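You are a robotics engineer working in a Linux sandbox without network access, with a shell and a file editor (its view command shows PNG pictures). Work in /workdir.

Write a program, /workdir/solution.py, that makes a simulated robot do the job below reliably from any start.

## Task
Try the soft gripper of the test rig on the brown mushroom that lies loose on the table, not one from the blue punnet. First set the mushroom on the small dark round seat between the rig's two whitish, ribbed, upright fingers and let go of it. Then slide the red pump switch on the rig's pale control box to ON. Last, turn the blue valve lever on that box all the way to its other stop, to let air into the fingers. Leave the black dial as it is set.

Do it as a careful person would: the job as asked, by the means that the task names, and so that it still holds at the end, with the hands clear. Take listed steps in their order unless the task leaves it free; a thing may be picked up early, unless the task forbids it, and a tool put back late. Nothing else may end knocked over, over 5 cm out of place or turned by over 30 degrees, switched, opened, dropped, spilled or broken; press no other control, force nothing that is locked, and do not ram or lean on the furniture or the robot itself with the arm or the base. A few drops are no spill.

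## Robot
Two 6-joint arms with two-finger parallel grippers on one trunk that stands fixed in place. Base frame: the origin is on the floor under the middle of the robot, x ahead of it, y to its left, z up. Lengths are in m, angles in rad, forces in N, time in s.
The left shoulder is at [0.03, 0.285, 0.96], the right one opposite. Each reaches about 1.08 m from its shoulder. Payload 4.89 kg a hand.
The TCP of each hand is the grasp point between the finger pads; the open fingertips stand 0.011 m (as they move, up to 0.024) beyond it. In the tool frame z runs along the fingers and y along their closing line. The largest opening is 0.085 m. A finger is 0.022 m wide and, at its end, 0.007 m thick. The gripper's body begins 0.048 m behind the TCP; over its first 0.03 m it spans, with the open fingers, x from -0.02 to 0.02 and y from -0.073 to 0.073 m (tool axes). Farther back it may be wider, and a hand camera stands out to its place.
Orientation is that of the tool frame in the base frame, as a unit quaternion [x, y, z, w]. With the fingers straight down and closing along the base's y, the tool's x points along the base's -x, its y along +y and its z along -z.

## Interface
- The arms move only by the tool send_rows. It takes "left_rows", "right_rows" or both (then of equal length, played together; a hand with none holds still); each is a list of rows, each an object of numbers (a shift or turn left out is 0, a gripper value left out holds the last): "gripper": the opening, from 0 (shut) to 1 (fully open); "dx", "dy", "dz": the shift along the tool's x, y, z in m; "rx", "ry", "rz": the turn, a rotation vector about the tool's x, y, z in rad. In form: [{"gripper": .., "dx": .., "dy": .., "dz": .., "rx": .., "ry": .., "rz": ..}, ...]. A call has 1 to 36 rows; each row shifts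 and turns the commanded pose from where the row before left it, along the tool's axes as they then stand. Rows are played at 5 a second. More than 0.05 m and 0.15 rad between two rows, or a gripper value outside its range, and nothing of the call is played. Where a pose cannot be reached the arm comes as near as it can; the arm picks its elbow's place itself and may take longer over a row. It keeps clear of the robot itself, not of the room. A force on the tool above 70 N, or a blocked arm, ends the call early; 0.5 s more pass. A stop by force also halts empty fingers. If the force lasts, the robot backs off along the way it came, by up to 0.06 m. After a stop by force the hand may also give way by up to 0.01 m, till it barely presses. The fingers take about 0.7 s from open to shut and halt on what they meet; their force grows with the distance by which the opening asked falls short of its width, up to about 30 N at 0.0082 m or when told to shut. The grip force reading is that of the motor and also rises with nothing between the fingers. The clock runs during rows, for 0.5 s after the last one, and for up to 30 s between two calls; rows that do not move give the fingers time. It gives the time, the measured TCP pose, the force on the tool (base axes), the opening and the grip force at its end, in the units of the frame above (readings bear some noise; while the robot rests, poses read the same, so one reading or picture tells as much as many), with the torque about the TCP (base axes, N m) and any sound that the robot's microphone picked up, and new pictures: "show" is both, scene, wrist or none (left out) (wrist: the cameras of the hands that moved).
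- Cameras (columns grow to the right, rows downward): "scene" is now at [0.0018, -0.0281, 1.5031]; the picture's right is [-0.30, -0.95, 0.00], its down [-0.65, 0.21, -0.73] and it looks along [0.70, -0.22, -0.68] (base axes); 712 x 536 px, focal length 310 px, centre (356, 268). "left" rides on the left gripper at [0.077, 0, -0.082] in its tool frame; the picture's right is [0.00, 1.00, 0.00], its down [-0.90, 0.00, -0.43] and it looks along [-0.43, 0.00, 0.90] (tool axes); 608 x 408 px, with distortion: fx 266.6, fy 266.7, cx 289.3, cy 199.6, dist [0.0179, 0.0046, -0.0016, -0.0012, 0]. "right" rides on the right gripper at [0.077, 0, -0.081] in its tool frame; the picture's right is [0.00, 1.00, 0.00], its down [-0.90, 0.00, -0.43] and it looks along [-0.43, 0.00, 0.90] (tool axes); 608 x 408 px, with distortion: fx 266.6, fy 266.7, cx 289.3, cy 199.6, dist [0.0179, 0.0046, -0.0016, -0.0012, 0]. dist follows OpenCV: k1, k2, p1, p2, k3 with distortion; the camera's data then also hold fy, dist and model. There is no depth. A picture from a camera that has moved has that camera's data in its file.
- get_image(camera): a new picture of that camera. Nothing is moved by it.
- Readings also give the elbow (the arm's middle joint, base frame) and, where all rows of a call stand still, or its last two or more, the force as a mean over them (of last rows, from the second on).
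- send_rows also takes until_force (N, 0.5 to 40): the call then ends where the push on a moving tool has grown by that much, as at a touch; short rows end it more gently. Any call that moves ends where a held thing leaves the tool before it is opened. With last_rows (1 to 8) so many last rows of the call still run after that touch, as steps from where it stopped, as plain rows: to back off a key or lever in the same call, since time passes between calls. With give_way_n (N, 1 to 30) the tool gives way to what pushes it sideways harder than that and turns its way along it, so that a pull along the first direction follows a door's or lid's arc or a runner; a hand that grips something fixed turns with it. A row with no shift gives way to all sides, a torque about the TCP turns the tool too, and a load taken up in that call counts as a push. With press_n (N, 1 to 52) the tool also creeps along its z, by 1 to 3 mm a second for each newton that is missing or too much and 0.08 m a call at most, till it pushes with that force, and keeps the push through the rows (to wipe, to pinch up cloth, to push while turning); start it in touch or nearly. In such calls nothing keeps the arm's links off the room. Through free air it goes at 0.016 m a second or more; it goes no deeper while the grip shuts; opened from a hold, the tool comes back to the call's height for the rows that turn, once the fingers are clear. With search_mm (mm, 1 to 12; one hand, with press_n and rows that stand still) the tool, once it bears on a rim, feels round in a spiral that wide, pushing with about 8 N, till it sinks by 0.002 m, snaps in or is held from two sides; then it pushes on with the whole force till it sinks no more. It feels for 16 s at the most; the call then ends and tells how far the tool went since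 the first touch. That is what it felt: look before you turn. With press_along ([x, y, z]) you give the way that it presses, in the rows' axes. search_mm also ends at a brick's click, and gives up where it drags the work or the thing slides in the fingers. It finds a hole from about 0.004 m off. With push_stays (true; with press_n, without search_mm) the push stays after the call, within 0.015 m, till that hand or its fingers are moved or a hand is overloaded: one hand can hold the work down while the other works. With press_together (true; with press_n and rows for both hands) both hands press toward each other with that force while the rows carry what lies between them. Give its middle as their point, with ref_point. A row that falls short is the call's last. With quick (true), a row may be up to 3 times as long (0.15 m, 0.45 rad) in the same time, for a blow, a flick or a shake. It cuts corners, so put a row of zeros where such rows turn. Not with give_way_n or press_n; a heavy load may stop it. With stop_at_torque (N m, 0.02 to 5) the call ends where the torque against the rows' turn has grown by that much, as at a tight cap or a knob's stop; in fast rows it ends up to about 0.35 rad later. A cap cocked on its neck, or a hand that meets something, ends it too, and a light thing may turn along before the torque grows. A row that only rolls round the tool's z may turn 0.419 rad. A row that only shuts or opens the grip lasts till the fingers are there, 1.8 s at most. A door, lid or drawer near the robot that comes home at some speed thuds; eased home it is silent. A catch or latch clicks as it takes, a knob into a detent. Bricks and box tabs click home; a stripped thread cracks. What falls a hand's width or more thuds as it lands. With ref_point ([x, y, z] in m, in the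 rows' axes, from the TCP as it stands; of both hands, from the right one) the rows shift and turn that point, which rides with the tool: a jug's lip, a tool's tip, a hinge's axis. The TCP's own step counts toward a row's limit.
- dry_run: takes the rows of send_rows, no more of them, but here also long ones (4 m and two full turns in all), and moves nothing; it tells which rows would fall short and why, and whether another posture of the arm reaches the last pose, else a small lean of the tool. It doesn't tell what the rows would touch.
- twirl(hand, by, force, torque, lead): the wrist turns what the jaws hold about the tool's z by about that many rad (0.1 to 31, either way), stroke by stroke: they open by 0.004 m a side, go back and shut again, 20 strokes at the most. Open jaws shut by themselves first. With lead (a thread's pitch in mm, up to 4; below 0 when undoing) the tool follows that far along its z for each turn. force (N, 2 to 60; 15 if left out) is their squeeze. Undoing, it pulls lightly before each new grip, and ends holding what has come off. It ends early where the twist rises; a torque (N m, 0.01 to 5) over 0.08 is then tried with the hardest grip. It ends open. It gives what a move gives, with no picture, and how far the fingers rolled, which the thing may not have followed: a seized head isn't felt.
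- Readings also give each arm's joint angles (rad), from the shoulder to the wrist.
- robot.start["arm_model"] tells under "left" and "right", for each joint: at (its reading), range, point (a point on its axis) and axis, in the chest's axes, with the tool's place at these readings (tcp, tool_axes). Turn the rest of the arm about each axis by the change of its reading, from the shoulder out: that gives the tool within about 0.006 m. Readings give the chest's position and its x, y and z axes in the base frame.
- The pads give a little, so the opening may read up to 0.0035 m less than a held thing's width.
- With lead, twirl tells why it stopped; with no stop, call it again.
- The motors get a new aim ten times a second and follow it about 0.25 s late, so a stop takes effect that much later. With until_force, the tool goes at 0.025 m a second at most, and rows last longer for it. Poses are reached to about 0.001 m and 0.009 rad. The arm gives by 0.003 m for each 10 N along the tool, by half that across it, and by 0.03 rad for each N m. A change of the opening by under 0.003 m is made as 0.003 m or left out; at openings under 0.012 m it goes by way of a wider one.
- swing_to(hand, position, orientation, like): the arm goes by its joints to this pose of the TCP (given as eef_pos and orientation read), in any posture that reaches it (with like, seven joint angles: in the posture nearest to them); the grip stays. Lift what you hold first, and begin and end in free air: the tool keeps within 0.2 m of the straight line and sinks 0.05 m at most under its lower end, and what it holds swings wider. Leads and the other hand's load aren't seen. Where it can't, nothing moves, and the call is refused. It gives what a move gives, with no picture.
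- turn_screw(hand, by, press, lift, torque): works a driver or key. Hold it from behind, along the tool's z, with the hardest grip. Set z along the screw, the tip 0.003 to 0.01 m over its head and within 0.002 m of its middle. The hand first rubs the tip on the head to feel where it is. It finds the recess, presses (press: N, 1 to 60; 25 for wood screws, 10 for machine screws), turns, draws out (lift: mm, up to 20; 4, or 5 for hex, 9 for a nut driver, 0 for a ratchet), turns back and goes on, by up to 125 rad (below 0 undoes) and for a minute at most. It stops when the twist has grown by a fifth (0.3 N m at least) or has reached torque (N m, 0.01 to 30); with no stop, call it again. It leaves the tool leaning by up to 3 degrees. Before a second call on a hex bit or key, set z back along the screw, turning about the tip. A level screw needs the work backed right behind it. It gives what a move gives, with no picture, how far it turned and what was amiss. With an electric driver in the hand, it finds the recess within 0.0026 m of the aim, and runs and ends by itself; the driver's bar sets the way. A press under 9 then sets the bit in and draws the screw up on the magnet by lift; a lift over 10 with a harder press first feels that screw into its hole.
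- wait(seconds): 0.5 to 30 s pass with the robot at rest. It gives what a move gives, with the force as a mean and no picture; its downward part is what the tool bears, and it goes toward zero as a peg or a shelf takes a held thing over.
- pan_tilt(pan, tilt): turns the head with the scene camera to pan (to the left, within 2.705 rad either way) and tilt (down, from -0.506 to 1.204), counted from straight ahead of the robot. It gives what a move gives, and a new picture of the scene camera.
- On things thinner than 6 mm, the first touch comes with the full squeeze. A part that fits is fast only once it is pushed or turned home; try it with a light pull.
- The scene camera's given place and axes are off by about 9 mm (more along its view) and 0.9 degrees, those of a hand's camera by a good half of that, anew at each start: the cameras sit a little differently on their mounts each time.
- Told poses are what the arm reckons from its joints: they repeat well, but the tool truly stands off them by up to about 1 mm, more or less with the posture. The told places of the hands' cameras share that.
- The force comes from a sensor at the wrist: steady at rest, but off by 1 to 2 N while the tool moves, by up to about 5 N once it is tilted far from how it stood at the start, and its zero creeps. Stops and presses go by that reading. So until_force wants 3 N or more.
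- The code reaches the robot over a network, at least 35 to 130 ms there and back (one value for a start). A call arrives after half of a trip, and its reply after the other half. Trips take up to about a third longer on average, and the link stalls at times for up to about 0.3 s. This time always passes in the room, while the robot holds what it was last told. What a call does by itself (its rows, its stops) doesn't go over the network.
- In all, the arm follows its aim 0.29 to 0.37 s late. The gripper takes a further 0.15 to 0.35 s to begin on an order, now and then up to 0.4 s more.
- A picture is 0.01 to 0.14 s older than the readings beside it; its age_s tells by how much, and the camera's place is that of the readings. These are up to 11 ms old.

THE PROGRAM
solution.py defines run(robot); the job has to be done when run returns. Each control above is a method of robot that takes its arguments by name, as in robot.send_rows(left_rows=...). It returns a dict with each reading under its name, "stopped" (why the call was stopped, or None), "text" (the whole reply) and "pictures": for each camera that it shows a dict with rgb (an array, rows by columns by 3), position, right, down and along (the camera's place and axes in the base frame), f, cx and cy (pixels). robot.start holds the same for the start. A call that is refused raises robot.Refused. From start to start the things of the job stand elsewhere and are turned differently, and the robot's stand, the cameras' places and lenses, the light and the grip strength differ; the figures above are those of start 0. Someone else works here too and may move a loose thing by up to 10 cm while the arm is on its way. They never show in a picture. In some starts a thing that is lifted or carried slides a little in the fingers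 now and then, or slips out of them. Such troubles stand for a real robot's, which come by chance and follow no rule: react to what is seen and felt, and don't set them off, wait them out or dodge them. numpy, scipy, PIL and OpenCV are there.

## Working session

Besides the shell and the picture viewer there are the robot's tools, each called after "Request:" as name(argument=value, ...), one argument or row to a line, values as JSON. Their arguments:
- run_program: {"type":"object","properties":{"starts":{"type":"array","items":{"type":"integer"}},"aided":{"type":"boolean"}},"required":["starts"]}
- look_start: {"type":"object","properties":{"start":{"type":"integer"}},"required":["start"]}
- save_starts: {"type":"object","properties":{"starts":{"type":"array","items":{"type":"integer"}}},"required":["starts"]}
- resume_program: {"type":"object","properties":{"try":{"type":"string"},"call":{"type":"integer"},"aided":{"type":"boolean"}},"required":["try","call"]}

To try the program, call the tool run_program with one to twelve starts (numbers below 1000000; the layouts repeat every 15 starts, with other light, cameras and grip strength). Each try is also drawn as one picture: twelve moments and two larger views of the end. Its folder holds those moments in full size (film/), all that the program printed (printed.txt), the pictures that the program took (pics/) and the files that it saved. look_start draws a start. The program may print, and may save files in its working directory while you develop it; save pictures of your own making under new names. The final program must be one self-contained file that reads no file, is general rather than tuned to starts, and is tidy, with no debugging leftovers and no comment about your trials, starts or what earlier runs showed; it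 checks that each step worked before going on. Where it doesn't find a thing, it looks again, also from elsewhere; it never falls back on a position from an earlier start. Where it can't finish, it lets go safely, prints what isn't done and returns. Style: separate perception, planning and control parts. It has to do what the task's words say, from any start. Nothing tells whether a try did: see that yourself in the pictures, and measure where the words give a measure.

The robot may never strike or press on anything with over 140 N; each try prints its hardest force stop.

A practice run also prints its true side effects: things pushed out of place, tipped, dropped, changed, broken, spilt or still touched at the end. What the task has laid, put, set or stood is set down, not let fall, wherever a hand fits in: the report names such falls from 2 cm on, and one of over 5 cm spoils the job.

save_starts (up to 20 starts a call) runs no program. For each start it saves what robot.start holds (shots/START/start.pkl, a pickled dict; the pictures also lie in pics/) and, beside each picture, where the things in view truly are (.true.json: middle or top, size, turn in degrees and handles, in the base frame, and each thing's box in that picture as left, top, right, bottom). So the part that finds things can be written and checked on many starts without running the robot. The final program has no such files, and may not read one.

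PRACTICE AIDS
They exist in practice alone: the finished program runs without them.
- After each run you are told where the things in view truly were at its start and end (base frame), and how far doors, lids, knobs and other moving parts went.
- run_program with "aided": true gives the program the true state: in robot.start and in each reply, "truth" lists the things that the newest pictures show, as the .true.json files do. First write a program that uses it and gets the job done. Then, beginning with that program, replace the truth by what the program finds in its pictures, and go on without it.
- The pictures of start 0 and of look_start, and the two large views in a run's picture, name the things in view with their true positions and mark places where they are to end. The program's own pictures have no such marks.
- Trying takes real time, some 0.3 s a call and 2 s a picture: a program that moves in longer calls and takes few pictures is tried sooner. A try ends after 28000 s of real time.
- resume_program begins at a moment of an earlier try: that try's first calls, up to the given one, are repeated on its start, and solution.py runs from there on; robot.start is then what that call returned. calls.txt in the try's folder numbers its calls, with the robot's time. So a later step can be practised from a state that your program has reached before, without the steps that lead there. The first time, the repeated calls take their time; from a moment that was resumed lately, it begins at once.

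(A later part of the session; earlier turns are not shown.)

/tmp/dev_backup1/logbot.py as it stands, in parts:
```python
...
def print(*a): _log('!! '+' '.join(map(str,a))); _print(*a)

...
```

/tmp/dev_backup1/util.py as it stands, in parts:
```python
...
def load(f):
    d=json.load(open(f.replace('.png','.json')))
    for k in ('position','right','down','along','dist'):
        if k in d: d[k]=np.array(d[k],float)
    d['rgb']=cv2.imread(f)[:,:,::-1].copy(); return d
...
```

```bash
cd /workdir; cat dev/x7.py; echo ------; cat dev/x8.py; echo -----; cat dev/x6.py; echo -----; cat dev/logbot.py dev/hooks.py; echo ----; tail -30 solution.py
```

```text
import numpy as np, pickle
def run(robot):
    H=HAND; rng=np.random.default_rng(1); L=[]
    def s(w,n=1): return robot.send_rows(**{H+'_rows':[dict(gripper=w/0.085)]*n})
    def rd(r): return r['time'],r[H+'_gripper_width']*1000,r[H+'_grip_force'],bool(r['stopped'])
    c=0.0448
    for k in range(N):
        seq=SEQ(rng,k,c)
        L.append((seq,[rd(s(w)) for w in seq]+[rd(robot.wait(seconds=0.5))]))
        if L[-1][1][-1][2]<1.5: c-=0.0015
    s(0.072); pickle.dump(L,open('L.pkl','wb'))
------
import pickle,sys,numpy as np
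L=pickle.load(open(f'runs/{sys.argv[1]}/L.pkl','rb'))
def ev(r): return any(x[3] for x in r[1:]) or abs(r[-2][1]-r[-1][1])>0.6 or max(x[2] for x in r)>14
print('g',np.round([r[-1][2] for s,r in L[::10]],1))
print(' '.join(f"{(s[0]-s[-1])*1000:.1f}{'*' if ev(r) else ''}" for s,r in sorted(L,key=lambda x:x[0][0]-x[0][-1])))
-----
import numpy as np
def run(robot):
    H=HAND
    def s(ws,**k): return robot.send_rows(**{H+'_rows':[dict(gripper=w/0.085) for w in ws]},**k)
    c=C0
    for name,n,pre,rows in TESTS:
        print('\n'+name,end=': ')
        for k in range(n):
            for w in pre(c): s([w])
            r=s(rows(c)); q=robot.wait(seconds=0.5); g=q[H+'_grip_force']
            odd=r['stopped'] or abs(r[H+'_gripper_width']-q[H+'_gripper_width'])>0.0006 or g<1.5
            print(f"[c={c*1000:.1f} {r[H+'_gripper_width']*1000:.1f}/{r[H+'_grip_force']}>{q[H+'_gripper_width']*1000:.1f}/{g}{' STOP' if r['stopped'] else ''}]" if odd else f'{g:.0f}',end='')
            if g<1.5: c-=0.0017
    s([0.072])
-----


def _log(s):
    open('log.txt','a').write(s+'\n')
_print=print
def print(*a): _log('!! '+' '.join(map(str,a))); _print(*a)

class LogRobot:
    """dev only: logs each call, stores pictures with readings and truth"""
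    STD=('eef_pos','orientation','contact_force','ft_torque','gripper_width','grip_force','joint angles','elbow','mean force')
    def __init__(s,r):
        s.r=r; s.start=r.start; s.Refused=r.Refused; s.T={}; s.n=0; s.last=dict(r.start); s.shots=[]; s.note(r.start)
    def note(s,rep):
        s.last.update(rep)
        for t in rep.get('truth',[]) or []: s.T[t['name']]=t
        for c,p in (rep.get('pictures') or {}).items():
            s.shots.append(dict(n=s.n,cam=c,readings={k:v for k,v in s.last.items() if k not in('pictures','truth','text')},truth=dict(s.T)))
            import pickle
            pickle.dump(s.shots,open('shots.pkl','wb'))
    def __getattr__(s,name):
        def call(**kw):
            rep=getattr(s.r,name)(**kw); s.n+=1; s.note(rep)
            hs=[h for h in('left','right') if h+'_rows' in kw]
            if hs: s.hs=hs
            o=f'  #{s.n} {name} '+str({k:(len(v) if k.endswith('t_rows') else v) for k,v in kw.items()})
            if 'time' in rep:
                o+=f" t={rep['time']}"
                for h in s.__dict__.get('hs',[]): o+=f" p={rep[h+'_eef_pos']} F={rep[h+'_contact_force']} w={rep[h+'_gripper_width']} g={rep[h+'_grip_force']}"
            if name!='get_image':
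                ex=[l for l in rep['text'].split('\n') if not l.split(':')[0].endswith(s.STD) and not l.startswith(('time','chest','head pan')) and 'joints allow' not in l]
                if ex: o+=' | '+' | '.join(ex)
            _log(o); return rep
        return call

# ---- dev hooks
import time as _time
_R=[None]
def _T(n): return _R[0].T.get(n)
def _f(v,k=1000): return '['+' '.join(f'{x*k:.1f}' for x in np.ravel(v))+']'
def _true_mush():
    m=_T('brown mushroom'); return f"true c={m['centre']} tilt={m['tilt']}" if m else ''
def _wrap(name,fmt):
    f=globals()[name]
    def g(*a,**k):
        _D[0]+=1; t=_time.time()
        try: r=f(*a,**k)
        finally: _D[0]-=1
        if _D[0]==0: _log(f'>> {name} {fmt(r,*a,**k)} ({_time.time()-t:.1f}s)')
        return r
    globals()[name]=g
_D=[0]
def _rigerr(rig):
    se=_T('seat between the soft fingers')
    return f"{rig.origin.round(4)} {np.degrees(rig.heading):.2f}"+(f" err {_f(rig.out([0,0,0.053])-se['top'])} {np.degrees(wrapped(rig.heading-np.radians(se['yaw']+90))):.2f}" if se else '')
_wrap('search_rig',lambda r,*a,**k:_rigerr(r[0])+f' score {r[1]:.2f}')
_wrap('measure_rig',lambda r,*a:_rigerr(r[0])+f' mount {_f(r[1])} match {r[2]:.2f}')
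def _mf(r,pics,*a):
    m=r[0]; return f"box c={(m.centre-0.0038*m.axis).round(4)} tilt={np.degrees(np.arccos(np.clip(m.axis[2],-1,1))):.0f} az={np.degrees(np.arctan2(m.axis[1],m.axis[0])):.0f} match={r[1]:.2f} intool={_f(pics[-1].tool.into(m.centre))} "+_true_mush()
_wrap('fit_cap',_mf); _wrap('resting_mushroom',_mf)
_wrap('brown_spots',lambda r,*a:str(np.round(r,3).tolist())); _wrap('fruit_balls',lambda r,*a:str(np.round(r,3).tolist()))
_wrap('read_switch',lambda r,*a:f"{r[0]*1000:.1f} match {r[1]:.2f} true {(_T('air pump switch') or {}).get('now')}")
_wrap('read_valve',lambda r,*a:f"{np.degrees(r[0])-180:.1f} match {r[1]:.2f} true {(_T('air valve') or {}).get('now')}")
_run=run
def run(robot):
    _R[0]=LogRobot(robot); _run(_R[0])
----
import numpy as np, pickle
def run(robot):
    H=HAND; rng=np.random.default_rng(1); L=[]
    def s(w,n=1): return robot.send_rows(**{H+'_rows':[dict(gripper=w/0.085)]*n})
    def rd(r): return r['time'],r[H+'_gripper_width']*1000,r[H+'_grip_force'],bool(r['stopped'])
    c=0.0448
    for k in range(N):
        seq=SEQ(rng,k,c)
        L.append((seq,[rd(s(w)) for w in seq]+[rd(robot.wait(seconds=0.5))]))
        if L[-1][1][-1][2]<1.5: c-=0.0015
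    s(0.072); pickle.dump(L,open('L.pkl','wb'))
HAND='right'; N=260
def SEQ(rng,k,c): return [c+rng.uniform(0.0035,0.030),c]
```

```bash
cd /workdir; python3 dev/x8.py 026_start30 | head -50; cat dev/sm.py; cat dev/lg.sh
```

```text
g [3.5 3.4 3.3 3.5 3.8 3.4 3.5 3.5 3.2 3.2 3.4 4.1 3.1 3.3 3.2 3.3 3.7 3.4
 3.7 3.  3.4 3.4 3.4 3.1 1.1 3. ]
3.7 3.7 3.9 3.9 4.0 4.1 4.1 4.2 4.2 4.4 4.4 4.5 4.7 5.2 5.2 5.4 5.5 5.5 5.7 5.7 6.0 6.1 6.3 6.4 6.6 6.6 6.8 6.9 6.9 7.0 7.1 7.1 7.3 7.3 7.4 7.4 7.5 7.6 7.6 7.7 7.8 7.9 8.1 8.2 8.5 8.5 8.6 8.6 8.6 8.7 8.8 8.9 8.9 9.0 9.1 9.1 9.2 9.2 9.4 9.6 9.9 10.0 10.2 10.3 10.3 10.4 10.4 10.4 10.5 10.5 10.5 10.8 10.8 10.8 10.9 11.0 11.0 11.1 11.1 11.1 11.3 11.3 11.5 11.5 11.7 11.8 11.8 11.8 11.9 12.2 12.6 13.0 13.0 13.1 13.2 13.2 13.4 13.4 13.5 13.6 13.6 13.6 13.7 13.8 13.8 13.9 14.0 14.0 14.1 14.2 14.3 14.5 14.7 14.7 14.7 14.7 14.9 14.9 15.2 15.3 15.4 15.5 15.5 15.6 15.7 16.0 16.1 16.3 16.4 16.4 16.6 16.8 16.9 16.9 17.0 17.0 17.0 17.1* 17.2 17.3 17.4 17.5 17.5 17.7 17.8 17.8 17.8 17.9 18.1 18.4 18.6 18.8 19.0 19.1 19.2 19.3 19.4 19.4 19.5 19.6 19.6 19.7 19.7 20.0 20.1 20.2 20.3 20.3 20.4 20.5 20.5 20.6 20.7 20.8 21.0 21.1 21.3 21.3 21.4 21.6 21.7 21.8 21.8 21.9 22.0 22.5 22.6 22.7 22.7 22.8 22.9 22.9 23.1 23.3 23.4 23.5 23.5 23.6 23.6 23.7 23.7 23.9 23.9 24.0 24.0 24.1 24.2 24.3 24.4 24.4 24.5 24.5 24.6 24.8 24.8 24.9 25.0 25.2 25.4 25.4 25.4 25.5 25.6 25.8 25.8 25.8 25.9 25.9 26.0 26.1 26.2 26.3 26.3 26.5 26.7 27.0 27.2 27.5 27.8 27.8 27.9 28.4* 28.4 28.6 28.7 28.7 28.8 28.9 29.0 29.0 29.0 29.1 29.2 29.2 29.2 29.3 29.5 29.7 29.9 30.0
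import sys,re,glob
for d in sys.argv[1:]:
  for f in sorted(glob.glob(f'runs/{d}*/log.txt')):
    print('==',f)
    for l in open(f):
        l=l.rstrip()
        if l.startswith(('>> fruit','>> brown','>> search')) or 'get_image' in l: continue
        if re.search(r'^>> fit_cap.*intool=\[\S+ \S+ [3-7]\d\.',l) and float(re.search(r'match=(\S+)',l)[1])>0.5: continue
        if l.startswith('  #'):
            if ' | ' not in l: continue
            l=l.replace('send_rows ','').replace("'",'').replace('the force on the tool changed by as much as was asked','FORCE').split('; the commanded')[0].replace('until_force','uf')
            if l.endswith('heard: click'): continue
        l=l.replace('the commanded pose is now the measured one','').replace('box c=','').replace('resting_mushroom','rest').replace('>> ','')
        print(re.sub(r' \(\d+\.\ds\)','',l)[:230])
grep -v "get_image\| wait " runs/$1/log.txt | sed "s/send_rows //; s/_rows'//; s/'//g; s/until_force/uf/" | cut -c1-${2:-190}
```

```bash
cd /workdir; for r in 012_start28 013_start28 014_start28 016_start21 020_start28 021_start21 022_start28 023_start28 024_start28; do echo "== $r"; cut -c1-900 runs/$r/printed.txt | head -24; done 2>&1 | head -150
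```

```text
== 012_start28
start 88.0 [0.9473, -0.0291, 0.8279] [-1.2, -0.2, 0.1] 0.0512 0.2 None []
close 90.1 [0.947, -0.0292, 0.8279] [-0.6, 0.4, -0.1] 0.0515 1.9 stopped in row 3 (right hand): the held thing left the tool; the commanded pose is now the measured one []
wait 91.2 [0.947, -0.0292, 0.8281] [-0.9, 0.2, 0.3] 0.0445 0.9 None []
wait 92.3 [0.947, -0.0292, 0.8281] [-0.6, 0.4, 0.2] 0.0445 1.0 None []
open 94.2 [0.947, -0.0292, 0.8281] [-0.8, 0.0, 0.1] 0.0725 0.1 None []
== 013_start28
g0.0506 88.1 [-1.4, 0.3, 0.3] 0.0512 0.1 
g0.0436 90.1 [-1.2, 0.5, 0.1] 0.0527 0.0 stopped in row 3 (right hand): the held thing left the tool;
wait 91.2 [-1.2, 0.2, 0.4] 0.0445 1.0 
wait 92.4 [-1.0, 0.2, 0.0] 0.0445 0.4 
g0.072 94.3 [-1.0, 0.5, 0.2] 0.0725 0.0 
g0.0506 96.3 [-0.8, 0.7, -0.2] 0.0512 0.1 
g0.0436 97.9 [-1.2, 0.1, -0.3] 0.0447 0.5 
wait 99.0 [-1.1, 0.3, 0.3] 0.0445 0.5 
wait 100.1 [-1.0, 0.2, 0.1] 0.0445 0.8 
g0.072 102.0 [-1.2, 0.3, 0.0] 0.0725 0.0 
g0.0506 104.1 [-1.0, 0.2, 0.1] 0.0505 0.1 
g0.0436 105.6 [-1.0, 0.0, 0.3] 0.0445 1.2 
wait 106.7 [-1.2, 0.2, 0.4] 0.0445 1.6 
wait 107.8 [-0.9, 0.6, 0.4] 0.0445 1.5 
g0.072 109.8 [-1.0, 0.4, -0.2] 0.072 0.0 
g0.0506 111.6 [-1.0, 0.3, 0.0] 0.0508 0.0 
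g0.0436 113.3 [-0.9, 0.0, 0.2] 0.0445 1.3 
wait 114.5 [-0.8, 0.2, 0.1] 0.0445 0.8 
wait 115.6 [-1.0, 0.5, 0.0] 0.0445 0.9 
g0.072 117.7 [-1.0, 0.2, 0.4] 0.072 0.0 
g0.0506 119.5 [-1.1, 0.0, 0.1] 0.0512 0.0 
g0.0436 121.5 [-1.2, 0.2, 0.0] 0.0473 0.0 stopped in row 3 (right hand): the held thing left the tool;
wait 122.6 [-1.2, 0.0, 0.1] 0.0445 0.0 
wait 123.7 [-1.2, 0.5, 0.0] 0.0445 0.0 
== 014_start28
g0.0505 88.0 [-1.2, 0.2, 0.1] 0.0505 0.1 
g0.047 89.4 [-1.0, 0.6, 0.2] 0.0473 0.6 
wait 90.5 [-0.9, 0.1, 0.2] 0.0473 0.1 
g0.072 92.2 [-1.0, 0.1, 0.2] 0.0725 0.2 
g0.0505 94.3 [-1.1, 0.5, 0.2] 0.0505 0.1 
g0.047 95.6 [-1.1, 0.2, 0.1] 0.0475 0.2 
wait 96.7 [-1.3, 0.3, 0.0] 0.0475 0.1 
g0.072 98.4 [-1.1, 0.2, 0.5] 0.0725 0.1 
g0.0495 100.5 [-1.1, 0.6, 0.0] 0.0495 0.1 
g0.046 102.5 [-1.0, 0.1, 0.1] 0.0465 0.0 stopped in row 3 (right hand): the held thing left the tool;
wait 103.6 [-1.3, 0.3, -0.1] 0.0465 0.0 
g0.072 105.3 [-1.3, 0.3, 0.0] 0.0725 0.1 
g0.0495 107.4 [-1.2, 0.2, -0.2] 0.0495 0.0 
g0.046 108.7 [-1.2, 0.2, -0.2] 0.0465 0.0 
wait 109.8 [-1.2, 0.0, 0.0] 0.0465 0.0 
g0.072 111.7 [-1.1, 0.3, -0.2] 0.0725 0.0 
g0.0495 114.0 [-1.4, 0.3, 0.2] 0.0495 0.1 
g0.046 115.3 [-1.2, 0.2, -0.2] 0.0465 0.0 
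wait 116.4 [-1.3, 0.3, 0.2] 0.0465 0.0 
g0.072 118.2 [-1.2, 0.2, -0.1] 0.0725 0.1 
g0.0495 120.2 [-0.9, 0.1, 0.0] 0.0495 0.0 
g0.046 121.5 [-1.0, 0.0, 0.0] 0.0465 0.1 
wait 122.7 [-1.1, 0.1, 0.1] 0.0465 0.1 
g0.072 124.6 [-1.2, 0.1, 0.4] 0.0725 0.0 
== 016_start21
close 51.2 [1.4, -0.5, -0.8] 0.0459 1.5 
None None None; None None None; None None None; None None None; None None None; None None None; None None None; None None None; None None None; None None None; None None None; None None None; None None None; None None None; wait 53.1 [1.2, -1.1, -0.5] 0.0459 0.9 
== 020_start28

one row
1.6s 46.5/2.3>46.5/1.8; 1.6s 46.5/2.9>46.5/2.4; 1.6s 46.0/3.1>46.0/3.2; 1.5s 45.5/4.0>45.5/3.8; 1.6s 46.5/2.4>46.5/2.4; 1.6s 46.5/1.7>46.5/2.4; 1.5s 44.5/0.0>45.2/0.8; 1.6s 45.5/0.2>45.5/0.0; 1.6s 45.5/1.3>45.5/0.7; 1.6s 45.5/0.4>45.5/0.0; 1.6s 46.0/0.2>46.0/0.3; 1.6s 45.2/0.6>45.2/0.7; 1.6s 45.5/0.2>45.5/0.6; 1.6s 45.5/0.1>45.5/0.5; 1.6s 45.5/0.5>45.5/0.9; 1.6s 46.0/0.2>46.0/0.4; 1.5s 46.0/0.4>46.0/0.1; 1.5s 45.2/0.3>45.2/0.8; 1.5s 45.5/0.3>45.5/0.6; 1.5s 45.5/0.3>45.5/0.5; 1.5s 45.5/0.6>45.5/0.5; 1.5s 46.0/0.3>46.0/0.2; 1.5s 46.0/0.2>46.0/0.1; 1.5s 45.2/0.8>45.2/0.5; 1.6s 45.5/1.0>45.5/0.8; 
three rows
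1.3s 45.5/0.6>45.5/0.5; 1.3s 45.5/0.2>45.5/0.2; 1.3s 46.0/0.2>46.0/0.3; 1.3s 46.0/0.2>46.0/0.4; 1.3s 45.2/0.2>45.2/0.7; 1.4s 45.5/0.8>45.5/0.2; 1.3s 45.5/0.4>45.5/0.2; 1.3s 45.5/0.2>46.0/0.8; 1.3s 46.0/0.2>46.0/0.0; 1.3s 45.2/1.0>45.2/0.5; 1.3s 45.5/0.5>45.5/1.1; 1.4s 45.5/0.7>45.5/0.4; 2.0s 45.5/0.7>45.5/0.1; 1.4s 46.0/0.1>46.0/0.8; 1.3s 46.0/0.1>46.0/0.3; 1.3s 45.2/0.6>45.2/0.4; 1.4s 45.5/0.7>45.5/0.7; 1.3s 45.5/0.1>45.5/0.4; 1.3s 45.5/0.8>45.5/0.6; 1.3s 46.0/0.1>46.0/0.6; 1.3s 46.0/0.3>46.0/0.2; 1.3s 45.2/0.6>45.2/1.0; 1.4s 45.5/0.9>45.5/0.6; 1.4s 45.5/0.5>45.5/0.5; 1.3s 45.5/0.4>45.5/0.6; 
== 021_start21

one row
1.5s 45.9/0.6>45.9/1.4; 1.5s 45.9/1.2>45.9/1.0; 1.5s 45.9/0.2>45.9/0.3; 1.5s 45.6/1.7>45.6/1.9; 1.4s 45.9/1.5>45.9/1.1; 1.4s 45.9/0.7>45.9/0.5; 1.5s 45.6/1.8>45.6/1.7; 1.5s 45.6/0.8>45.6/1.1; 1.5s 45.9/0.8>45.9/0.6; 1.5s 45.9/0.7>45.9/0.2; 1.5s 45.6/1.0>45.6/1.6; 1.5s 45.9/1.0>45.9/1.0; 1.5s 45.9/1.5>45.9/0.6; 1.5s 45.9/0.5>45.9/0.2; 1.5s 45.6/1.2>45.6/2.0; 1.1s 45.6/0.7>45.6/0.8; 1.5s 45.9/1.2>45.9/0.8; 1.5s 45.9/0.3>45.9/0.8; 1.5s 45.6/1.3>45.6/1.2; 1.3s 45.6/0.8>45.6/0.8; 1.5s 45.9/1.1>45.9/0.5; 1.5s 45.9/0.3>45.9/0.4; 1.4s 45.6/1.7>45.6/1.6; 1.5s 45.6/0.7>45.6/1.0; 1.5s 45.9/1.0>45.9/1.3; 
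three rows
1.3s 45.9/0.9>45.9/0.5; 1.3s 45.6/1.5>45.6/1.9; 1.3s 45.6/0.5>45.6/1.1; 1.2s 45.9/1.1>45.9/0.5; 1.2s 45.9/0.5>45.9/0.4; 1.2s 45.6/1.3>45.6/1.3; 1.2s 45.6/0.4>45.6/0.5; 1.3s 45.9/0.9>45.9/0.4; 1.3s 45.9/0.8>45.9/1.1; 1.3s 45.6/1.4>45.6/1.4; 1.9s 45.6/0.6>45.6/0.7; 1.3s 45.9/0.9>45.9/0.5; 1.3s 45.9/0.1>45.9/0.7; 1.3s 45.6/1.2>45.6/1.1; 1.3s 45.6/1.1>45.6/1.2; 1.2s 45.9/0.8>45.9/1.6; 1.2s 45.9/0.9>45.9/0.4; 1.2s 45.6/1.3>45.6/1.5; 1.3s 45.6/1.2>45.6/1.6; 1.3s 45.9/0.8>45.9/0.7; 1.3s 45.9/0.5>45.9/0.5; 1.3s 45.6/0.9>45.6/1.2; 1.3s 45.6/1.2>45.6/0.9; 1.2s 45.9/1.1>45.9/1.3; 1.3s 45.9/0.6>45.9/0.4; 
== 022_start28
0 c=44.8 2.9s 46.0/3.4>46.0/3.4; 1 c=44.8 3.0s 46.0/4.0>46.0/3.1; 2 c=44.8 3.0s 46.0/4.0>46.0/4.1; 3 c=44.8 2.9s 45.5/3.6>45.5/3.4; 4 c=44.8 3.0s 46.0/3.6>46.0/3.7; 5 c=44.8 2.9s 45.5/3.4>45.5/3.8; 6 c=44.8 3.0s 46.0/0.0>45.5/0.1 STOP; 7 c=42.8 3.0s 46.0/1.8>43.5/1.2 STOP; 8 c=42.8 3.0s 43.5/1.7>43.5/1.5; 9 c=42.8 2.9s 43.5/1.0>43.5/1.1; 
== 023_start28
0 c=44.8 1.5s 46.0/4.0>46.0/3.5; 1 c=44.8 1.6s 46.0/4.1>46.0/3.3; 2 c=44.8 1.6s 46.0/3.5>46.0/3.6; 3 c=44.8 1.6s 54.8/0.2>45.2/1.2; 4 c=44.8 1.6s 45.5/0.8>45.5/1.1; 5 c=42.8 1.7s 52.7/0.0>43.5/0.6 STOP; 
== 024_start28

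from 72: 344[c=44.8 52.5/2.4>45.2/0.6 STOP]23334322234[c=43.1 50.5/1.6>43.5/1.0 STOP]43444[c=41.4 41.5/0.2>42.5/1.5 STOP][c=41.4 40.0/19.8>42.5/0.5][c=39.7 49.5/0.2>40.8/2.1 STOP][c=39.7 49.5/0.1>38.0/0.0 STOP]44[c=38.0 40.0/3.8>39.5/4.3 STOP]5[c=38.0 40.0/3.8>40.0/3.7 STOP]4[c=38.0 40.0/4.6>39.5/3.9 STOP]354[c=38.0 41.5/0.0>39.5/4.1 STOP]3[c=38.0 38.5/20.0>39.5/3.3]33
from +10: 3332323233323332423433232223333333333233
```

```bash
cd /workdir; grep -n "" runs/015_start21/log.txt | sed -n 30,75p | sed "s/send_rows //; s/_rows'//; s/'//g" | cut -c1-200; python3 - <<'E'
import pickle
L=pickle.load(open('runs/026_start30/L.pkl','rb'))
def ev(r): return any(x[3] for x in r[1:]) or abs(r[-2][1]-r[-1][1])>0.6 or max(x[2] for x in r)>14
for k,(s,r) in enumerate(L):
    if ev(r) or k in (0,1,2,100,200,238,239,240,241,242): print(k,ev(r),[round(x*1000,1) for x in s],[(round(x[0],1),round(x[1],1),x[2],x[3]) for x in r])
E
```

```text
30:  #19 get_image {camera: right}
31:>> fit_cap box c=[ 0.9648 -0.0124  0.8194] tilt=0 az=164 match=0.80 intool=[10.6 -4.3 68.7] true c=[0.966, -0.013, 0.819] tilt=0 (0.0s)
32:  #20 {right: 8, until_force: 6} t=43.2 p=[0.9513, -0.0137, 0.8612] F=[1.0, -0.7, -0.7] w=0.0724 g=0.0
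33:  #21 wait {seconds: 0.5} t=44.2 p=[0.9513, -0.0137, 0.8615] F=[1.3, -0.8, -0.4] w=0.0724 g=0.1
34:  #22 get_image {camera: right}
35:>> fit_cap box c=[ 0.9647 -0.0123  0.8194] tilt=0 az=140 match=0.75 intool=[3.6 -2.7 40.3] true c=[0.966, -0.013, 0.819] tilt=0 (0.0s)
36:  #23 {right: 8, until_force: 6} t=46.6 p=[0.9593, -0.0133, 0.833] F=[1.2, -0.8, -0.7] w=0.0724 g=0.0
37:  #24 wait {seconds: 0.5} t=47.7 p=[0.9593, -0.0133, 0.8331] F=[1.5, -0.4, -0.6] w=0.0724 g=0.0
38:  #25 get_image {camera: right}
39:>> fit_cap box c=[ 0.9656 -0.0125  0.8193] tilt=1 az=107 match=0.74 intool=[-1.3 0.4 11.7] true c=[0.966, -0.013, 0.819] tilt=0 (0.0s)
40:  #26 {right: 3} t=49.6 p=[0.9593, -0.0133, 0.8331] F=[1.1, -0.5, -0.6] w=0.0481 g=0.0
41:  #27 {right: 3} t=52.0 p=[0.9596, -0.0134, 0.8326] F=[1.5, -0.3, -1.0] w=0.0451 g=0.0 | stopped in row 3 (right hand): the held thing left the tool; the commanded pose is now the measured one
42:  #28 wait {seconds: 0.5} t=53.1 p=[0.9596, -0.0134, 0.8329] F=[1.2, -0.2, -1.0] w=0.0451 g=0.1
43:  #29 wait {seconds: 0.5} t=54.1 p=[0.9596, -0.0134, 0.8329] F=[1.3, -0.6, -0.7] w=0.0451 g=0.1
44:  #30 {right: 3} t=55.4 p=[0.9596, -0.0134, 0.8329] F=[1.5, -0.6, -0.9] w=0.0481 g=0.3
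45:  #31 {right: 3} t=57.0 p=[0.9596, -0.0134, 0.8329] F=[1.7, -0.7, -1.0] w=0.044 g=0.0
46:  #32 wait {seconds: 0.5} t=58.1 p=[0.9596, -0.0134, 0.8329] F=[1.3, -1.0, -0.8] w=0.044 g=0.2
47:  #33 wait {seconds: 0.5} t=59.1 p=[0.9596, -0.0134, 0.8329] F=[1.8, -0.4, -1.2] w=0.044 g=0.1
48:  #34 {right: 3} t=60.4 p=[0.9596, -0.0134, 0.8329] F=[1.4, -0.6, -1.3] w=0.0473 g=0.1
49:  #35 {right: 3} t=62.1 p=[0.9596, -0.0134, 0.8329] F=[1.1, -0.9, -1.0] w=0.0435 g=0.4
50:  #36 wait {seconds: 0.5} t=63.1 p=[0.9596, -0.0134, 0.8329] F=[1.3, -0.7, -1.0] w=0.0435 g=1.2
51:  #37 wait {seconds: 0.5} t=64.2 p=[0.9596, -0.0134, 0.8329] F=[1.6, -0.8, -1.2] w=0.0435 g=0.9
52:  #38 {right: 3} t=65.4 p=[0.9597, -0.0134, 0.8329] F=[1.6, -0.4, -1.0] w=0.0464 g=0.1
53:  #39 {right: 3} t=67.3 p=[0.9595, -0.0134, 0.8325] F=[1.1, -0.3, -0.6] w=0.0424 g=0.1 | stopped in row 3 (right hand): the held thing left the tool; the commanded pose is now the measured one
54:  #40 wait {seconds: 0.5} t=68.3 p=[0.9595, -0.0134, 0.8326] F=[1.4, -0.1, -0.5] w=0.0424 g=0.1
55:  #41 wait {seconds: 0.5} t=69.4 p=[0.9595, -0.0134, 0.8326] F=[1.2, 0.0, -0.7] w=0.0424 g=0.1
56:  #42 {right: 3} t=70.6 p=[0.9595, -0.0134, 0.8326] F=[1.3, -0.2, -0.6] w=0.0456 g=0.1
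57:  #43 {right: 3} t=71.9 p=[0.9595, -0.0134, 0.8327] F=[1.4, -0.1, -0.5] w=0.0421 g=0.7
58:  #44 wait {seconds: 0.5} t=72.9 p=[0.9595, -0.0134, 0.8327] F=[1.3, -0.2, -0.4] w=0.0416 g=0.6
59:  #45 wait {seconds: 0.5} t=74.0 p=[0.9595, -0.0134, 0.8327] F=[1.0, -0.2, -0.3] w=0.0416 g=1.1
60:  #46 {right: 3} t=75.2 p=[0.9595, -0.0134, 0.8327] F=[1.2, -0.6, -0.5] w=0.0448 g=0.0
61:  #47 {right: 3} t=76.5 p=[0.9595, -0.0134, 0.8328] F=[1.0, -0.4, -0.1] w=0.0416 g=1.2
62:  #48 wait {seconds: 0.5} t=77.5 p=[0.9595, -0.0134, 0.8328] F=[1.0, -0.5, -0.1] w=0.0416 g=1.3
63:  #49 wait {seconds: 0.5} t=78.6 p=[0.9595, -0.0134, 0.8328] F=[1.5, -0.6, 0.0] w=0.0416 g=1.4
64:  #50 wait {seconds: 0.5} t=79.6 p=[0.9595, -0.0134, 0.8328] F=[1.3, -0.1, -0.2] w=0.0416 g=1.5
65:  #51 get_image {camera: right}
66:>> fit_cap box c=[ 0.9737 -0.0142  0.8157] tilt=13 az=120 match=0.94 intool=[-6.8 0.8 18.0] true c=[0.967, -0.014, 0.819] tilt=1 (0.0s)
67:  #52 {right: 5} t=81.4 p=[0.9597, -0.0135, 0.8486] F=[1.4, -0.7, -1.3] w=0.0416 g=1.2
68:  #53 {right: 36} t=89.5 p=[0.7023, -0.0156, 0.9044] F=[-1.7, 0.5, 1.3] w=0.0416 g=1.2
69:  #54 {right: 3} t=90.8 p=[0.675, -0.0431, 0.904] F=[-1.5, 1.0, 0.9] w=0.0416 g=1.3
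70:  #55 wait {seconds: 0.5} t=91.8 p=[0.6751, -0.0429, 0.9039] F=[-1.2, 1.1, 0.8] w=0.0416 g=1.4
71:  #56 get_image {camera: right}
72:>> fit_cap box c=[ 0.6667 -0.0323  0.8873] tilt=15 az=-98 match=0.94 intool=[-6.6 -0.6 17.0] true c=[0.669, -0.038, 0.89] tilt=1 (0.0s)
73:  #57 {right: 3} t=93.2 p=[0.6737, -0.0427, 0.9037] F=[-1.9, 0.7, 0.9] w=0.0416 g=1.8
74:  #58 {right: 22, until_force: 3} t=98.3 p=[0.6748, -0.0436, 0.8866] F=[-1.4, 0.9, 3.4] w=0.0416 g=1.1
75:  #59 {right: 3} t=99.9 p=[0.6748, -0.0438, 0.8856] F=[-1.6, 0.6, 1.9] w=0.05 g=0.0
0 True [61.9, 44.8] [(52.6, 62.3, 0.0, False), (54.9, 49.2, 1.8, True), (56.0, 46.5, 3.5, False)]
1 False [73.5, 44.8] [(57.6, 74.1, 0.0, False), (59.2, 46.5, 3.4, False), (60.3, 46.5, 3.6, False)]
2 False [52.1, 44.8] [(61.7, 52.0, 0.0, False), (63.1, 46.5, 3.1, False), (64.2, 46.5, 3.7, False)]
100 False [65.6, 44.8] [(451.3, 65.5, 0.0, False), (452.7, 46.5, 3.9, False), (453.8, 46.5, 3.4, False)]
200 False [63.2, 44.8] [(849.5, 62.8, 0.0, False), (850.9, 46.5, 3.2, False), (852.0, 46.5, 3.4, False)]
238 True [73.2, 44.8] [(1000.2, 73.6, 0.0, False), (1002.4, 45.3, 0.1, True), (1003.5, 45.3, 0.5, False)]
239 False [47.4, 43.3] [(1005.1, 48.1, 0.1, False), (1006.5, 43.9, 1.2, False), (1007.6, 43.9, 2.0, False)]
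240 False [49.9, 43.3] [(1009.0, 49.7, 0.1, False), (1010.4, 44.4, 0.4, False), (1011.5, 44.4, 1.1, False)]
241 False [54.8, 41.8] [(1012.9, 54.7, 0.1, False), (1014.3, 43.7, 3.1, False), (1015.4, 43.7, 2.9, False)]
242 False [47.8, 41.8] [(1016.6, 48.1, 0.0, False), (1017.9, 43.7, 2.9, False), (1019.0, 43.7, 2.9, False)]
```

```bash
cd /workdir; cat > dev/x9.py <<'E'
import numpy as np, pickle
def run(robot):
    H=HAND; out={}; L=[]
    def s(rows,**k): return robot.send_rows(**{H+'_rows':rows},**k)
    def g(w,**k): return dict(gripper=w/0.085,**k)
    def rd(r): return r['time'],r[H+'_gripper_width']*1000,r[H+'_grip_force'],bool(r['stopped'])
    c=C0
    for name,pre,rows in PLAN(g):
        a=rd(s(pre(c))); b=rd(s(rows(c))); q=rd(robot.wait(seconds=0.5))
        ev=b[3] or abs(b[1]-q[1])>0.65 or max(b[2],q[2])>12
        L.append((name,c,a,b,q))
        out[name]=out.get(name,'')+('*' if ev else f'{min(q[2],9):.0f}')
        if q[2]<1.5: c-=0.0015
    s([g(0.072)]); pickle.dump(L,open('L.pkl','wb'))
    for k,v in out.items(): print(k,v.count('*'),v)
    print('c',c)
E
cat dev/x9.py > solution.py; cat >> solution.py <<'E'
HAND='right'; C0=0.0448
def PLAN(g):
    for k in range(24):
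        for d in (0.0035,0.0065,0.010,0.020):
            yield f'from+{d}',(lambda c,d=d:[g(c+d)]),(lambda c:[g(c)])
        yield 'steps',(lambda c:[g(c+0.0124)]),(lambda c:[g(c+0.0093),g(c+0.0062),g(c+0.0031),g(c)])
        yield 'moving',(lambda c:[g(c+0.0065)]),(lambda c:[g(c,dz=-0.0002),g(c,dz=-0.0002),g(c,dz=0.0002),g(c,dz=0.0002)])
E
```

```text
(no output)
```

Request:
resume_program(
  try="015_start21",
  call=26,
)

```text
start 21: the program ran to its end; ended at 621 s after 433 calls; force stops 0; side effects: mushroom broken; picture: runs/027_start21/film.png
truly, at the start (base frame, m): brown mushroom middle [0.966, -0.013, 0.819], turned 129.0 degrees; seat between the soft fingers top [0.668, -0.039, 0.853], turned 135.0 degrees; air pump switch middle [0.609, -0.209, 0.897], slid to 0.0 (shut 0.0, open 0.016); air valve middle [0.505, -0.116, 0.901], turned to -50.0 degrees (shut -50.0, open 50.0); tester lever middle [0.578, 0.197, 1.122], turned to -0.0 degrees (shut 0.0, open 90.0); force gauge middle [0.678, 0.225, 1.042], slid to -0.0 (shut 0.0, open 0.065); finger rig plug middle [0.37, -0.018, 0.915], turned 135.0 degrees; right soft finger tip middle [0.636, -0.006, 0.908], turned to -0.0 degrees (shut 0.0, open 40.0); right soft finger upper link middle [0.635, -0.006, 0.885], turned to -0.1 degrees (shut 0.0, open 40.0); right soft finger lower link middle [0.635, -0.006, 0.862], turned to -0.1 degrees (shut 0.0, open 40.0); finger rig cord middle [0.426, -0.015, 0.818]; right soft finger root middle [0.635, -0.006, 0.839], turned to -0.2 degrees (shut 0.0, open 40.0); pressure regulator middle [0.553, -0.161, 0.898], turned to 120.0 degrees (shut 0.0, open 270.0); left soft finger tip middle [0.701, -0.071, 0.908], turned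 to -0.0 degrees (shut 0.0, open 40.0); air hose middle [0.587, -0.057, 0.821]; left soft finger upper link middle [0.701, -0.072, 0.885], turned to -0.1 degrees (shut 0.0, open 40.0)
truly, at the end (base frame, m): brown mushroom middle [0.977, -0.02, 0.819], turned 120.0 degrees; seat between the soft fingers top [0.668, -0.039, 0.853], turned 135.0 degrees; air valve middle [0.505, -0.116, 0.901], turned to -50.0 degrees (shut -50.0, open 50.0); lime middle [1.026, -0.135, 0.824]; left soft finger root middle [0.701, -0.072, 0.839], turned to -0.2 degrees (shut 0.0, open 40.0); left soft finger lower link middle [0.701, -0.072, 0.862], turned to -0.1 degrees (shut 0.0, open 40.0); left soft finger upper link middle [0.701, -0.072, 0.885], turned to -0.1 degrees (shut 0.0, open 40.0); left soft finger tip middle [0.701, -0.071, 0.908], turned to -0.0 degrees (shut 0.0, open 40.0); right soft finger root middle [0.635, -0.006, 0.839], turned to -0.2 degrees (shut 0.0, open 40.0); right soft finger lower link middle [0.635, -0.006, 0.862], turned to -0.1 degrees (shut 0.0, open 40.0); right soft finger upper link middle [0.635, -0.006, 0.885], turned to -0.1 degrees (shut 0.0, open 40.0); right soft finger tip middle [0.636, -0.006, 0.908], turned to -0.0 degrees (shut 0.0, open 40.0); air hose middle [0.587, -0.057, 0.821]; small foam sheet middle [0.804, -0.393, 0.802], turned 135.0 degrees; tester lever middle [0.578, 0.197, 1.122], turned to -0.0 degrees (shut 0.0, open 90.0); force gauge middle [0.678, 0.225, 1.042], slid to -0.0 (shut 0.0, open 0.065)
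truly, parts that move: air pump switch slides from 0 (shut) to 16 (open) mm: 0 at the start, 0 to 0 on the way, 0 at the end; air valve turns from -50 (shut) to 50 (open) degrees: -50 at the start, -50 to -50 on the way, -50 at the end; tester lever turns from 0 (shut) to 90 (open) degrees: -0 at the start, -0 to -0 on the way, -0 at the end; force gauge slides from 0 (shut) to 65 (open) mm: -0 at the start, -0 to -0 on the way, -0 at the end; right soft finger tip turns from 0 (shut) to 40 (open) degrees: -0 at the start, -0 to -0 on the way, -0 at the end; right soft finger upper link turns from 0 (shut) to 40 (open) degrees: -0.1 at the start, -0.1 to -0.1 on the way, -0.1 at the end; right soft finger lower link turns from 0 (shut) to 40 (open) degrees: -0.1 at the start, -0.1 to -0.1 on the way, -0.1 at the end; right soft finger root turns from 0 (shut) to 40 (open) degrees: -0.2 at the start, -0.2 to -0.2 on the way, -0.2 at the end
from+0.0035 5 42334544*55*44443**543*1
from+0.0065 10 242333*4**5555**34*2****
from+0.01 4 42*533*445*33343443333*5
from+0.02 9 1*53*314453333*4*6****2*
steps 4 53243345*63554*534353**6
moving 3 **433445654333333443*326
c 0.028299999999999985
```

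```bash
cd /workdir; python3 - <<'E'
import pickle
L=pickle.load(open('runs/027_start21/L.pkl','rb'))
for k,(n,c,a,b,q) in enumerate(L[:90]):
    ev=b[3] or abs(b[1]-q[1])>0.65 or max(b[2],q[2])>12
    print(k,n[:11].ljust(11),f'c={c*1000:.1f} {a[1]:.1f} dt={b[0]-a[0]:.1f} {b[1]:.1f}/{b[2]} {q[1]:.1f}/{q[2]}','S' if b[3] else '','*' if ev else '')
E
```

```text
0 from+0.0035 c=44.8 48.1 dt=1.5 44.8/3.7 44.8/4.1  
1 from+0.0065 c=44.8 52.1 dt=1.7 45.6/1.2 45.6/1.6  
2 from+0.01   c=44.8 55.1 dt=1.1 44.3/4.2 44.8/4.1  
3 from+0.02   c=44.8 64.8 dt=1.5 45.6/1.6 45.6/1.1  
4 steps       c=43.3 56.4 dt=1.8 44.3/4.9 44.3/5.3  
5 moving      c=43.3 49.7 dt=1.8 44.3/1.5 43.5/0.6 S *
6 from+0.0035 c=41.8 46.4 dt=1.2 42.4/1.4 42.4/2.3  
7 from+0.0065 c=41.8 48.1 dt=1.3 41.6/4.1 41.6/4.5  
8 from+0.01   c=41.8 52.1 dt=1.3 42.9/1.4 42.9/1.5  
9 from+0.02   c=41.8 62.4 dt=1.8 42.1/0.0 42.4/0.0 S *
10 steps       c=40.3 52.4 dt=1.7 41.3/2.0 41.3/2.6  
11 moving      c=40.3 46.7 dt=2.0 40.8/0.1 40.8/0.0 S *
12 from+0.0035 c=38.8 40.8 dt=1.5 39.2/3.0 39.2/3.0  
13 from+0.0065 c=38.8 45.6 dt=1.3 39.7/1.9 39.7/2.0  
14 from+0.01   c=38.8 49.1 dt=2.0 41.6/0.1 39.2/1.0 S *
15 from+0.02   c=37.3 58.1 dt=1.5 38.1/4.9 38.1/4.9  
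16 steps       c=37.3 50.0 dt=1.7 38.3/3.0 38.3/2.3  
17 moving      c=37.3 44.0 dt=2.1 38.1/4.2 38.1/4.1  
18 from+0.0035 c=37.3 41.3 dt=1.5 38.3/2.6 38.3/3.2  
19 from+0.0065 c=37.3 44.0 dt=1.1 38.3/2.8 38.3/3.1  
20 from+0.01   c=37.3 47.5 dt=1.5 37.5/4.9 37.5/5.0  
21 from+0.02   c=37.3 57.2 dt=1.5 38.3/2.7 38.3/3.0  
22 steps       c=37.3 50.0 dt=1.6 37.5/4.7 38.1/4.4  
23 moving      c=37.3 44.0 dt=1.9 38.3/2.8 38.3/2.6  
24 from+0.0035 c=37.3 40.8 dt=1.5 38.1/4.0 38.1/4.5  
25 from+0.0065 c=37.3 44.3 dt=1.3 38.3/2.9 38.3/2.7  
26 from+0.01   c=37.3 46.7 dt=1.2 38.3/2.9 38.3/2.6  
27 from+0.02   c=37.3 57.5 dt=2.0 40.0/1.7 38.1/0.4 S *
28 steps       c=35.8 48.9 dt=1.5 36.7/3.5 36.7/3.0  
29 moving      c=35.8 42.4 dt=1.8 36.7/3.7 36.7/3.4  
30 from+0.0035 c=35.8 39.2 dt=1.4 36.5/5.1 36.5/4.6  
31 from+0.0065 c=35.8 42.9 dt=1.1 37.3/2.6 37.3/3.3  
32 from+0.01   c=35.8 45.6 dt=1.3 36.7/2.8 36.7/3.0  
33 from+0.02   c=35.8 56.4 dt=1.4 36.7/3.5 36.7/3.3  
34 steps       c=35.8 48.3 dt=1.5 37.3/2.9 37.3/3.0  
35 moving      c=35.8 42.9 dt=1.9 36.7/3.1 36.7/3.7  
36 from+0.0035 c=35.8 39.7 dt=1.5 36.7/3.6 36.7/4.1  
37 from+0.0065 c=35.8 42.4 dt=1.9 43.5/1.8 36.5/1.9 S *
38 from+0.01   c=35.8 46.4 dt=1.9 36.5/2.2 36.5/2.4 S *
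39 from+0.02   c=35.8 55.9 dt=1.4 36.5/0.8 36.5/1.1  
40 steps       c=34.3 47.3 dt=1.4 35.6/3.6 35.6/3.8  
41 moving      c=34.3 41.3 dt=1.9 35.6/4.0 35.6/3.7  
42 from+0.0035 c=34.3 38.1 dt=1.5 35.6/3.5 35.6/4.0  
43 from+0.0065 c=34.3 40.8 dt=1.2 35.6/3.9 35.6/3.9  
44 from+0.01   c=34.3 44.0 dt=1.3 35.6/4.0 35.6/4.0  
45 from+0.02   c=34.3 54.8 dt=1.4 35.6/3.5 35.6/3.7  
46 steps       c=34.3 46.7 dt=1.5 35.1/5.3 35.1/5.3  
47 moving      c=34.3 40.8 dt=2.1 35.1/4.9 35.1/5.0  
48 from+0.0035 c=34.3 37.5 dt=1.5 38.3/0.1 34.8/2.3  *
49 from+0.0065 c=34.3 40.8 dt=2.0 35.1/2.5 35.1/1.2 S *
50 from+0.01   c=32.8 42.9 dt=1.3 34.3/3.3 34.3/4.2  
51 from+0.02   c=32.8 52.9 dt=1.2 34.3/4.2 34.3/3.8  
52 steps       c=32.8 45.6 dt=2.3 35.6/1.8 37.3/0.2 S *
53 moving      c=31.3 36.7 dt=1.7 32.7/5.6 32.7/5.9  
54 from+0.0035 c=31.3 35.1 dt=1.5 33.2/5.4 33.2/4.6  
55 from+0.0065 c=31.3 37.5 dt=2.2 41.3/0.1 32.7/5.9 S *
56 from+0.01   c=31.3 41.3 dt=1.0 32.7/5.1 32.7/5.0  
57 from+0.02   c=31.3 51.3 dt=1.3 32.7/4.4 32.7/5.0  
58 steps       c=31.3 43.2 dt=1.9 32.7/6.4 32.7/6.1  
59 moving      c=31.3 38.1 dt=1.8 32.7/5.6 32.7/5.4  
60 from+0.0035 c=31.3 35.1 dt=1.4 32.7/4.4 32.7/4.6  
61 from+0.0065 c=31.3 38.3 dt=1.3 32.7/4.2 33.2/4.7  
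62 from+0.01   c=31.3 41.6 dt=2.2 31.3/36.3 32.7/4.5  *
63 from+0.02   c=31.3 51.3 dt=1.3 32.4/3.3 32.4/2.9  
64 steps       c=31.3 44.0 dt=1.6 32.4/3.8 32.4/2.9  
65 moving      c=31.3 38.1 dt=1.7 32.4/3.5 32.4/3.5  
66 from+0.0035 c=31.3 34.8 dt=1.5 37.3/0.1 32.4/3.4  *
67 from+0.0065 c=31.3 37.5 dt=1.1 32.1/5.1 32.1/4.8  
68 from+0.01   c=31.3 41.3 dt=1.2 32.4/2.6 32.4/3.3  
69 from+0.02   c=31.3 52.1 dt=1.2 32.1/3.5 32.4/3.1  
70 steps       c=31.3 43.5 dt=1.5 32.1/5.2 32.1/4.9  
71 moving      c=31.3 38.3 dt=1.8 32.4/2.7 32.4/2.7  
72 from+0.0035 c=31.3 34.8 dt=1.4 32.4/2.7 32.4/3.7  
73 from+0.0065 c=31.3 38.1 dt=1.0 31.6/5.0 31.6/5.0  
74 from+0.01   c=31.3 41.3 dt=1.3 32.4/3.2 32.4/3.4  
75 from+0.02   c=31.3 52.1 dt=1.3 32.1/3.5 32.1/3.0  
76 steps       c=31.3 43.5 dt=1.6 32.1/4.4 32.1/5.1  
77 moving      c=31.3 38.3 dt=1.9 32.4/2.9 32.4/3.2  
78 from+0.0035 c=31.3 34.8 dt=1.5 32.4/3.3 32.4/3.6  
79 from+0.0065 c=31.3 38.1 dt=1.5 32.1/5.2 32.1/5.4  
80 from+0.01   c=31.3 41.3 dt=1.2 32.4/2.8 32.4/3.0  
81 from+0.02   c=31.3 52.1 dt=1.3 32.4/3.2 32.4/3.1  
82 steps       c=31.3 44.0 dt=2.0 32.1/5.3 32.1/4.5  
83 moving      c=31.3 38.3 dt=1.9 32.4/2.9 32.4/3.0  
84 from+0.0035 c=31.3 34.8 dt=1.4 32.4/3.8 32.4/3.5  
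85 from+0.0065 c=31.3 38.1 dt=1.8 41.3/0.1 32.4/2.5 S *
86 from+0.01   c=31.3 42.1 dt=1.4 32.1/3.6 32.1/3.8  
87 from+0.02   c=31.3 51.6 dt=2.1 32.7/3.5 34.3/1.1 S *
88 steps       c=29.8 42.4 dt=3.0 29.2/32.6 28.9/31.8 S *
89 moving      c=29.8 36.5 dt=1.7 30.8/3.6 30.8/3.4  
```

```bash
cd /workdir; sed -i 's/if q\[2\]<1.5: c-=0.0015/if q[2]<GMIN: c-=0.001/' dev/x9.py; cat dev/x9.py > solution.py; cat >> solution.py <<'E'
HAND='right'; C0=0.0448; GMIN=1.5
def PLAN(g):
    for k in range(8):
        z=0
        for dz in (-0.004,-0.004,-0.003,0.011):
            z+=dz
            for j in range(4):
                yield f'z{z:.3f}',(lambda c,j=j,dz=dz:[g(c+0.0065+j*0.0013)]+([g(c+0.0065+j*0.0013,dz=dz),{}] if j==0 else [])),(lambda c:[g(c)])
E
```

```text
(no output)
```

Request:
resume_program(
  try="015_start30",
  call=26,
)

```text
start 30: the program ran to its end; ended at 558 s after 385 calls; force stops 0; side effects: mushroom broken; picture: runs/028_start30/film.png
truly, at the start (base frame, m): brown mushroom middle [0.925, 0.016, 0.819], turned 110.0 degrees; seat between the soft fingers top [0.739, -0.039, 0.853], turned 135.0 degrees; air pump switch middle [0.68, -0.209, 0.897], slid to 0.0 (shut 0.0, open 0.016); air valve middle [0.576, -0.116, 0.901], turned to -50.0 degrees (shut -50.0, open 50.0); tester lever middle [0.649, 0.197, 1.122], turned to -0.0 degrees (shut 0.0, open 90.0); finger rig plug middle [0.441, -0.018, 0.915], turned 135.0 degrees; pressure regulator middle [0.624, -0.161, 0.898], turned to 120.0 degrees (shut 0.0, open 270.0); force gauge middle [0.749, 0.225, 1.042], slid to -0.0 (shut 0.0, open 0.065); right soft finger tip middle [0.707, -0.006, 0.908], turned to -0.0 degrees (shut 0.0, open 40.0); finger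 rig cord middle [0.497, -0.015, 0.818]; right soft finger upper link middle [0.706, -0.006, 0.885], turned to -0.1 degrees (shut 0.0, open 40.0); right soft finger lower link middle [0.706, -0.006, 0.862], turned to -0.1 degrees (shut 0.0, open 40.0); right soft finger root middle [0.706, -0.006, 0.839], turned to -0.2 degrees (shut 0.0, open 40.0); air hose middle [0.657, -0.057, 0.821]; left soft finger tip middle [0.771, -0.071, 0.908], turned to -0.0 degrees (shut 0.0, open 40.0)
truly, at the end (base frame, m): brown mushroom middle [0.931, 0.018, 0.819], turned 105.0 degrees; seat between the soft fingers top [0.739, -0.039, 0.853], turned 135.0 degrees; air pump switch middle [0.68, -0.209, 0.897], slid to 0.0 (shut 0.0, open 0.016); air valve middle [0.576, -0.116, 0.901], turned to -50.0 degrees (shut -50.0, open 50.0); left soft finger root middle [0.772, -0.072, 0.839], turned to -0.2 degrees (shut 0.0, open 40.0); left soft finger lower link middle [0.772, -0.072, 0.862], turned to -0.1 degrees (shut 0.0, open 40.0); left soft finger upper link middle [0.772, -0.072, 0.885], turned to -0.1 degrees (shut 0.0, open 40.0); left soft finger tip middle [0.771, -0.071, 0.908], turned to -0.0 degrees (shut 0.0, open 40.0); right soft finger root middle [0.706, -0.006, 0.839], turned to -0.2 degrees (shut 0.0, open 40.0); right soft finger lower link middle [0.706, -0.006, 0.862], turned to -0.1 degrees (shut 0.0, open 40.0); right soft finger upper link middle [0.706, -0.006, 0.885], turned to -0.1 degrees (shut 0.0, open 40.0); right soft finger tip middle [0.707, -0.006, 0.908], turned to -0.0 degrees (shut 0.0, open 40.0); air hose middle [0.657, -0.057, 0.821]; force gauge middle [0.749, 0.225, 1.042], slid to -0.0 (shut 0.0, open 0.065); pressure regulator middle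 [0.624, -0.161, 0.898], turned to 120.0 degrees (shut 0.0, open 270.0); small foam sheet middle [0.875, -0.393, 0.802], turned 135.0 degrees
truly, parts that move: air pump switch slides from 0 (shut) to 16 (open) mm: 0 at the start, 0 to 0 on the way, 0 at the end; air valve turns from -50 (shut) to 50 (open) degrees: -50 at the start, -50 to -50 on the way, -50 at the end; tester lever turns from 0 (shut) to 90 (open) degrees: -0 at the start, -0 to -0 on the way, -0 at the end; pressure regulator turns from 0 (shut) to 270 (open) degrees: 120 at the start, 120 to 120 on the way, 120 at the end; force gauge slides from 0 (shut) to 65 (open) mm: -0 at the start, -0 to -0 on the way, -0 at the end; right soft finger tip turns from 0 (shut) to 40 (open) degrees: -0 at the start, -0 to -0 on the way, -0 at the end; right soft finger upper link turns from 0 (shut) to 40 (open) degrees: -0.1 at the start, -0.1 to -0.1 on the way, -0.1 at the end; right soft finger lower link turns from 0 (shut) to 40 (open) degrees: -0.1 at the start, -0.1 to -0.1 on the way, -0.1 at the end
z-0.004 3 *0*0*334344334334344443443334343
z-0.008 2 3*2*3334433444334343343344344333
z-0.011 2 **424444434333334334434343434343
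z0.000 3 **3*3333333333333333333333433333
c 0.03579999999999999
```

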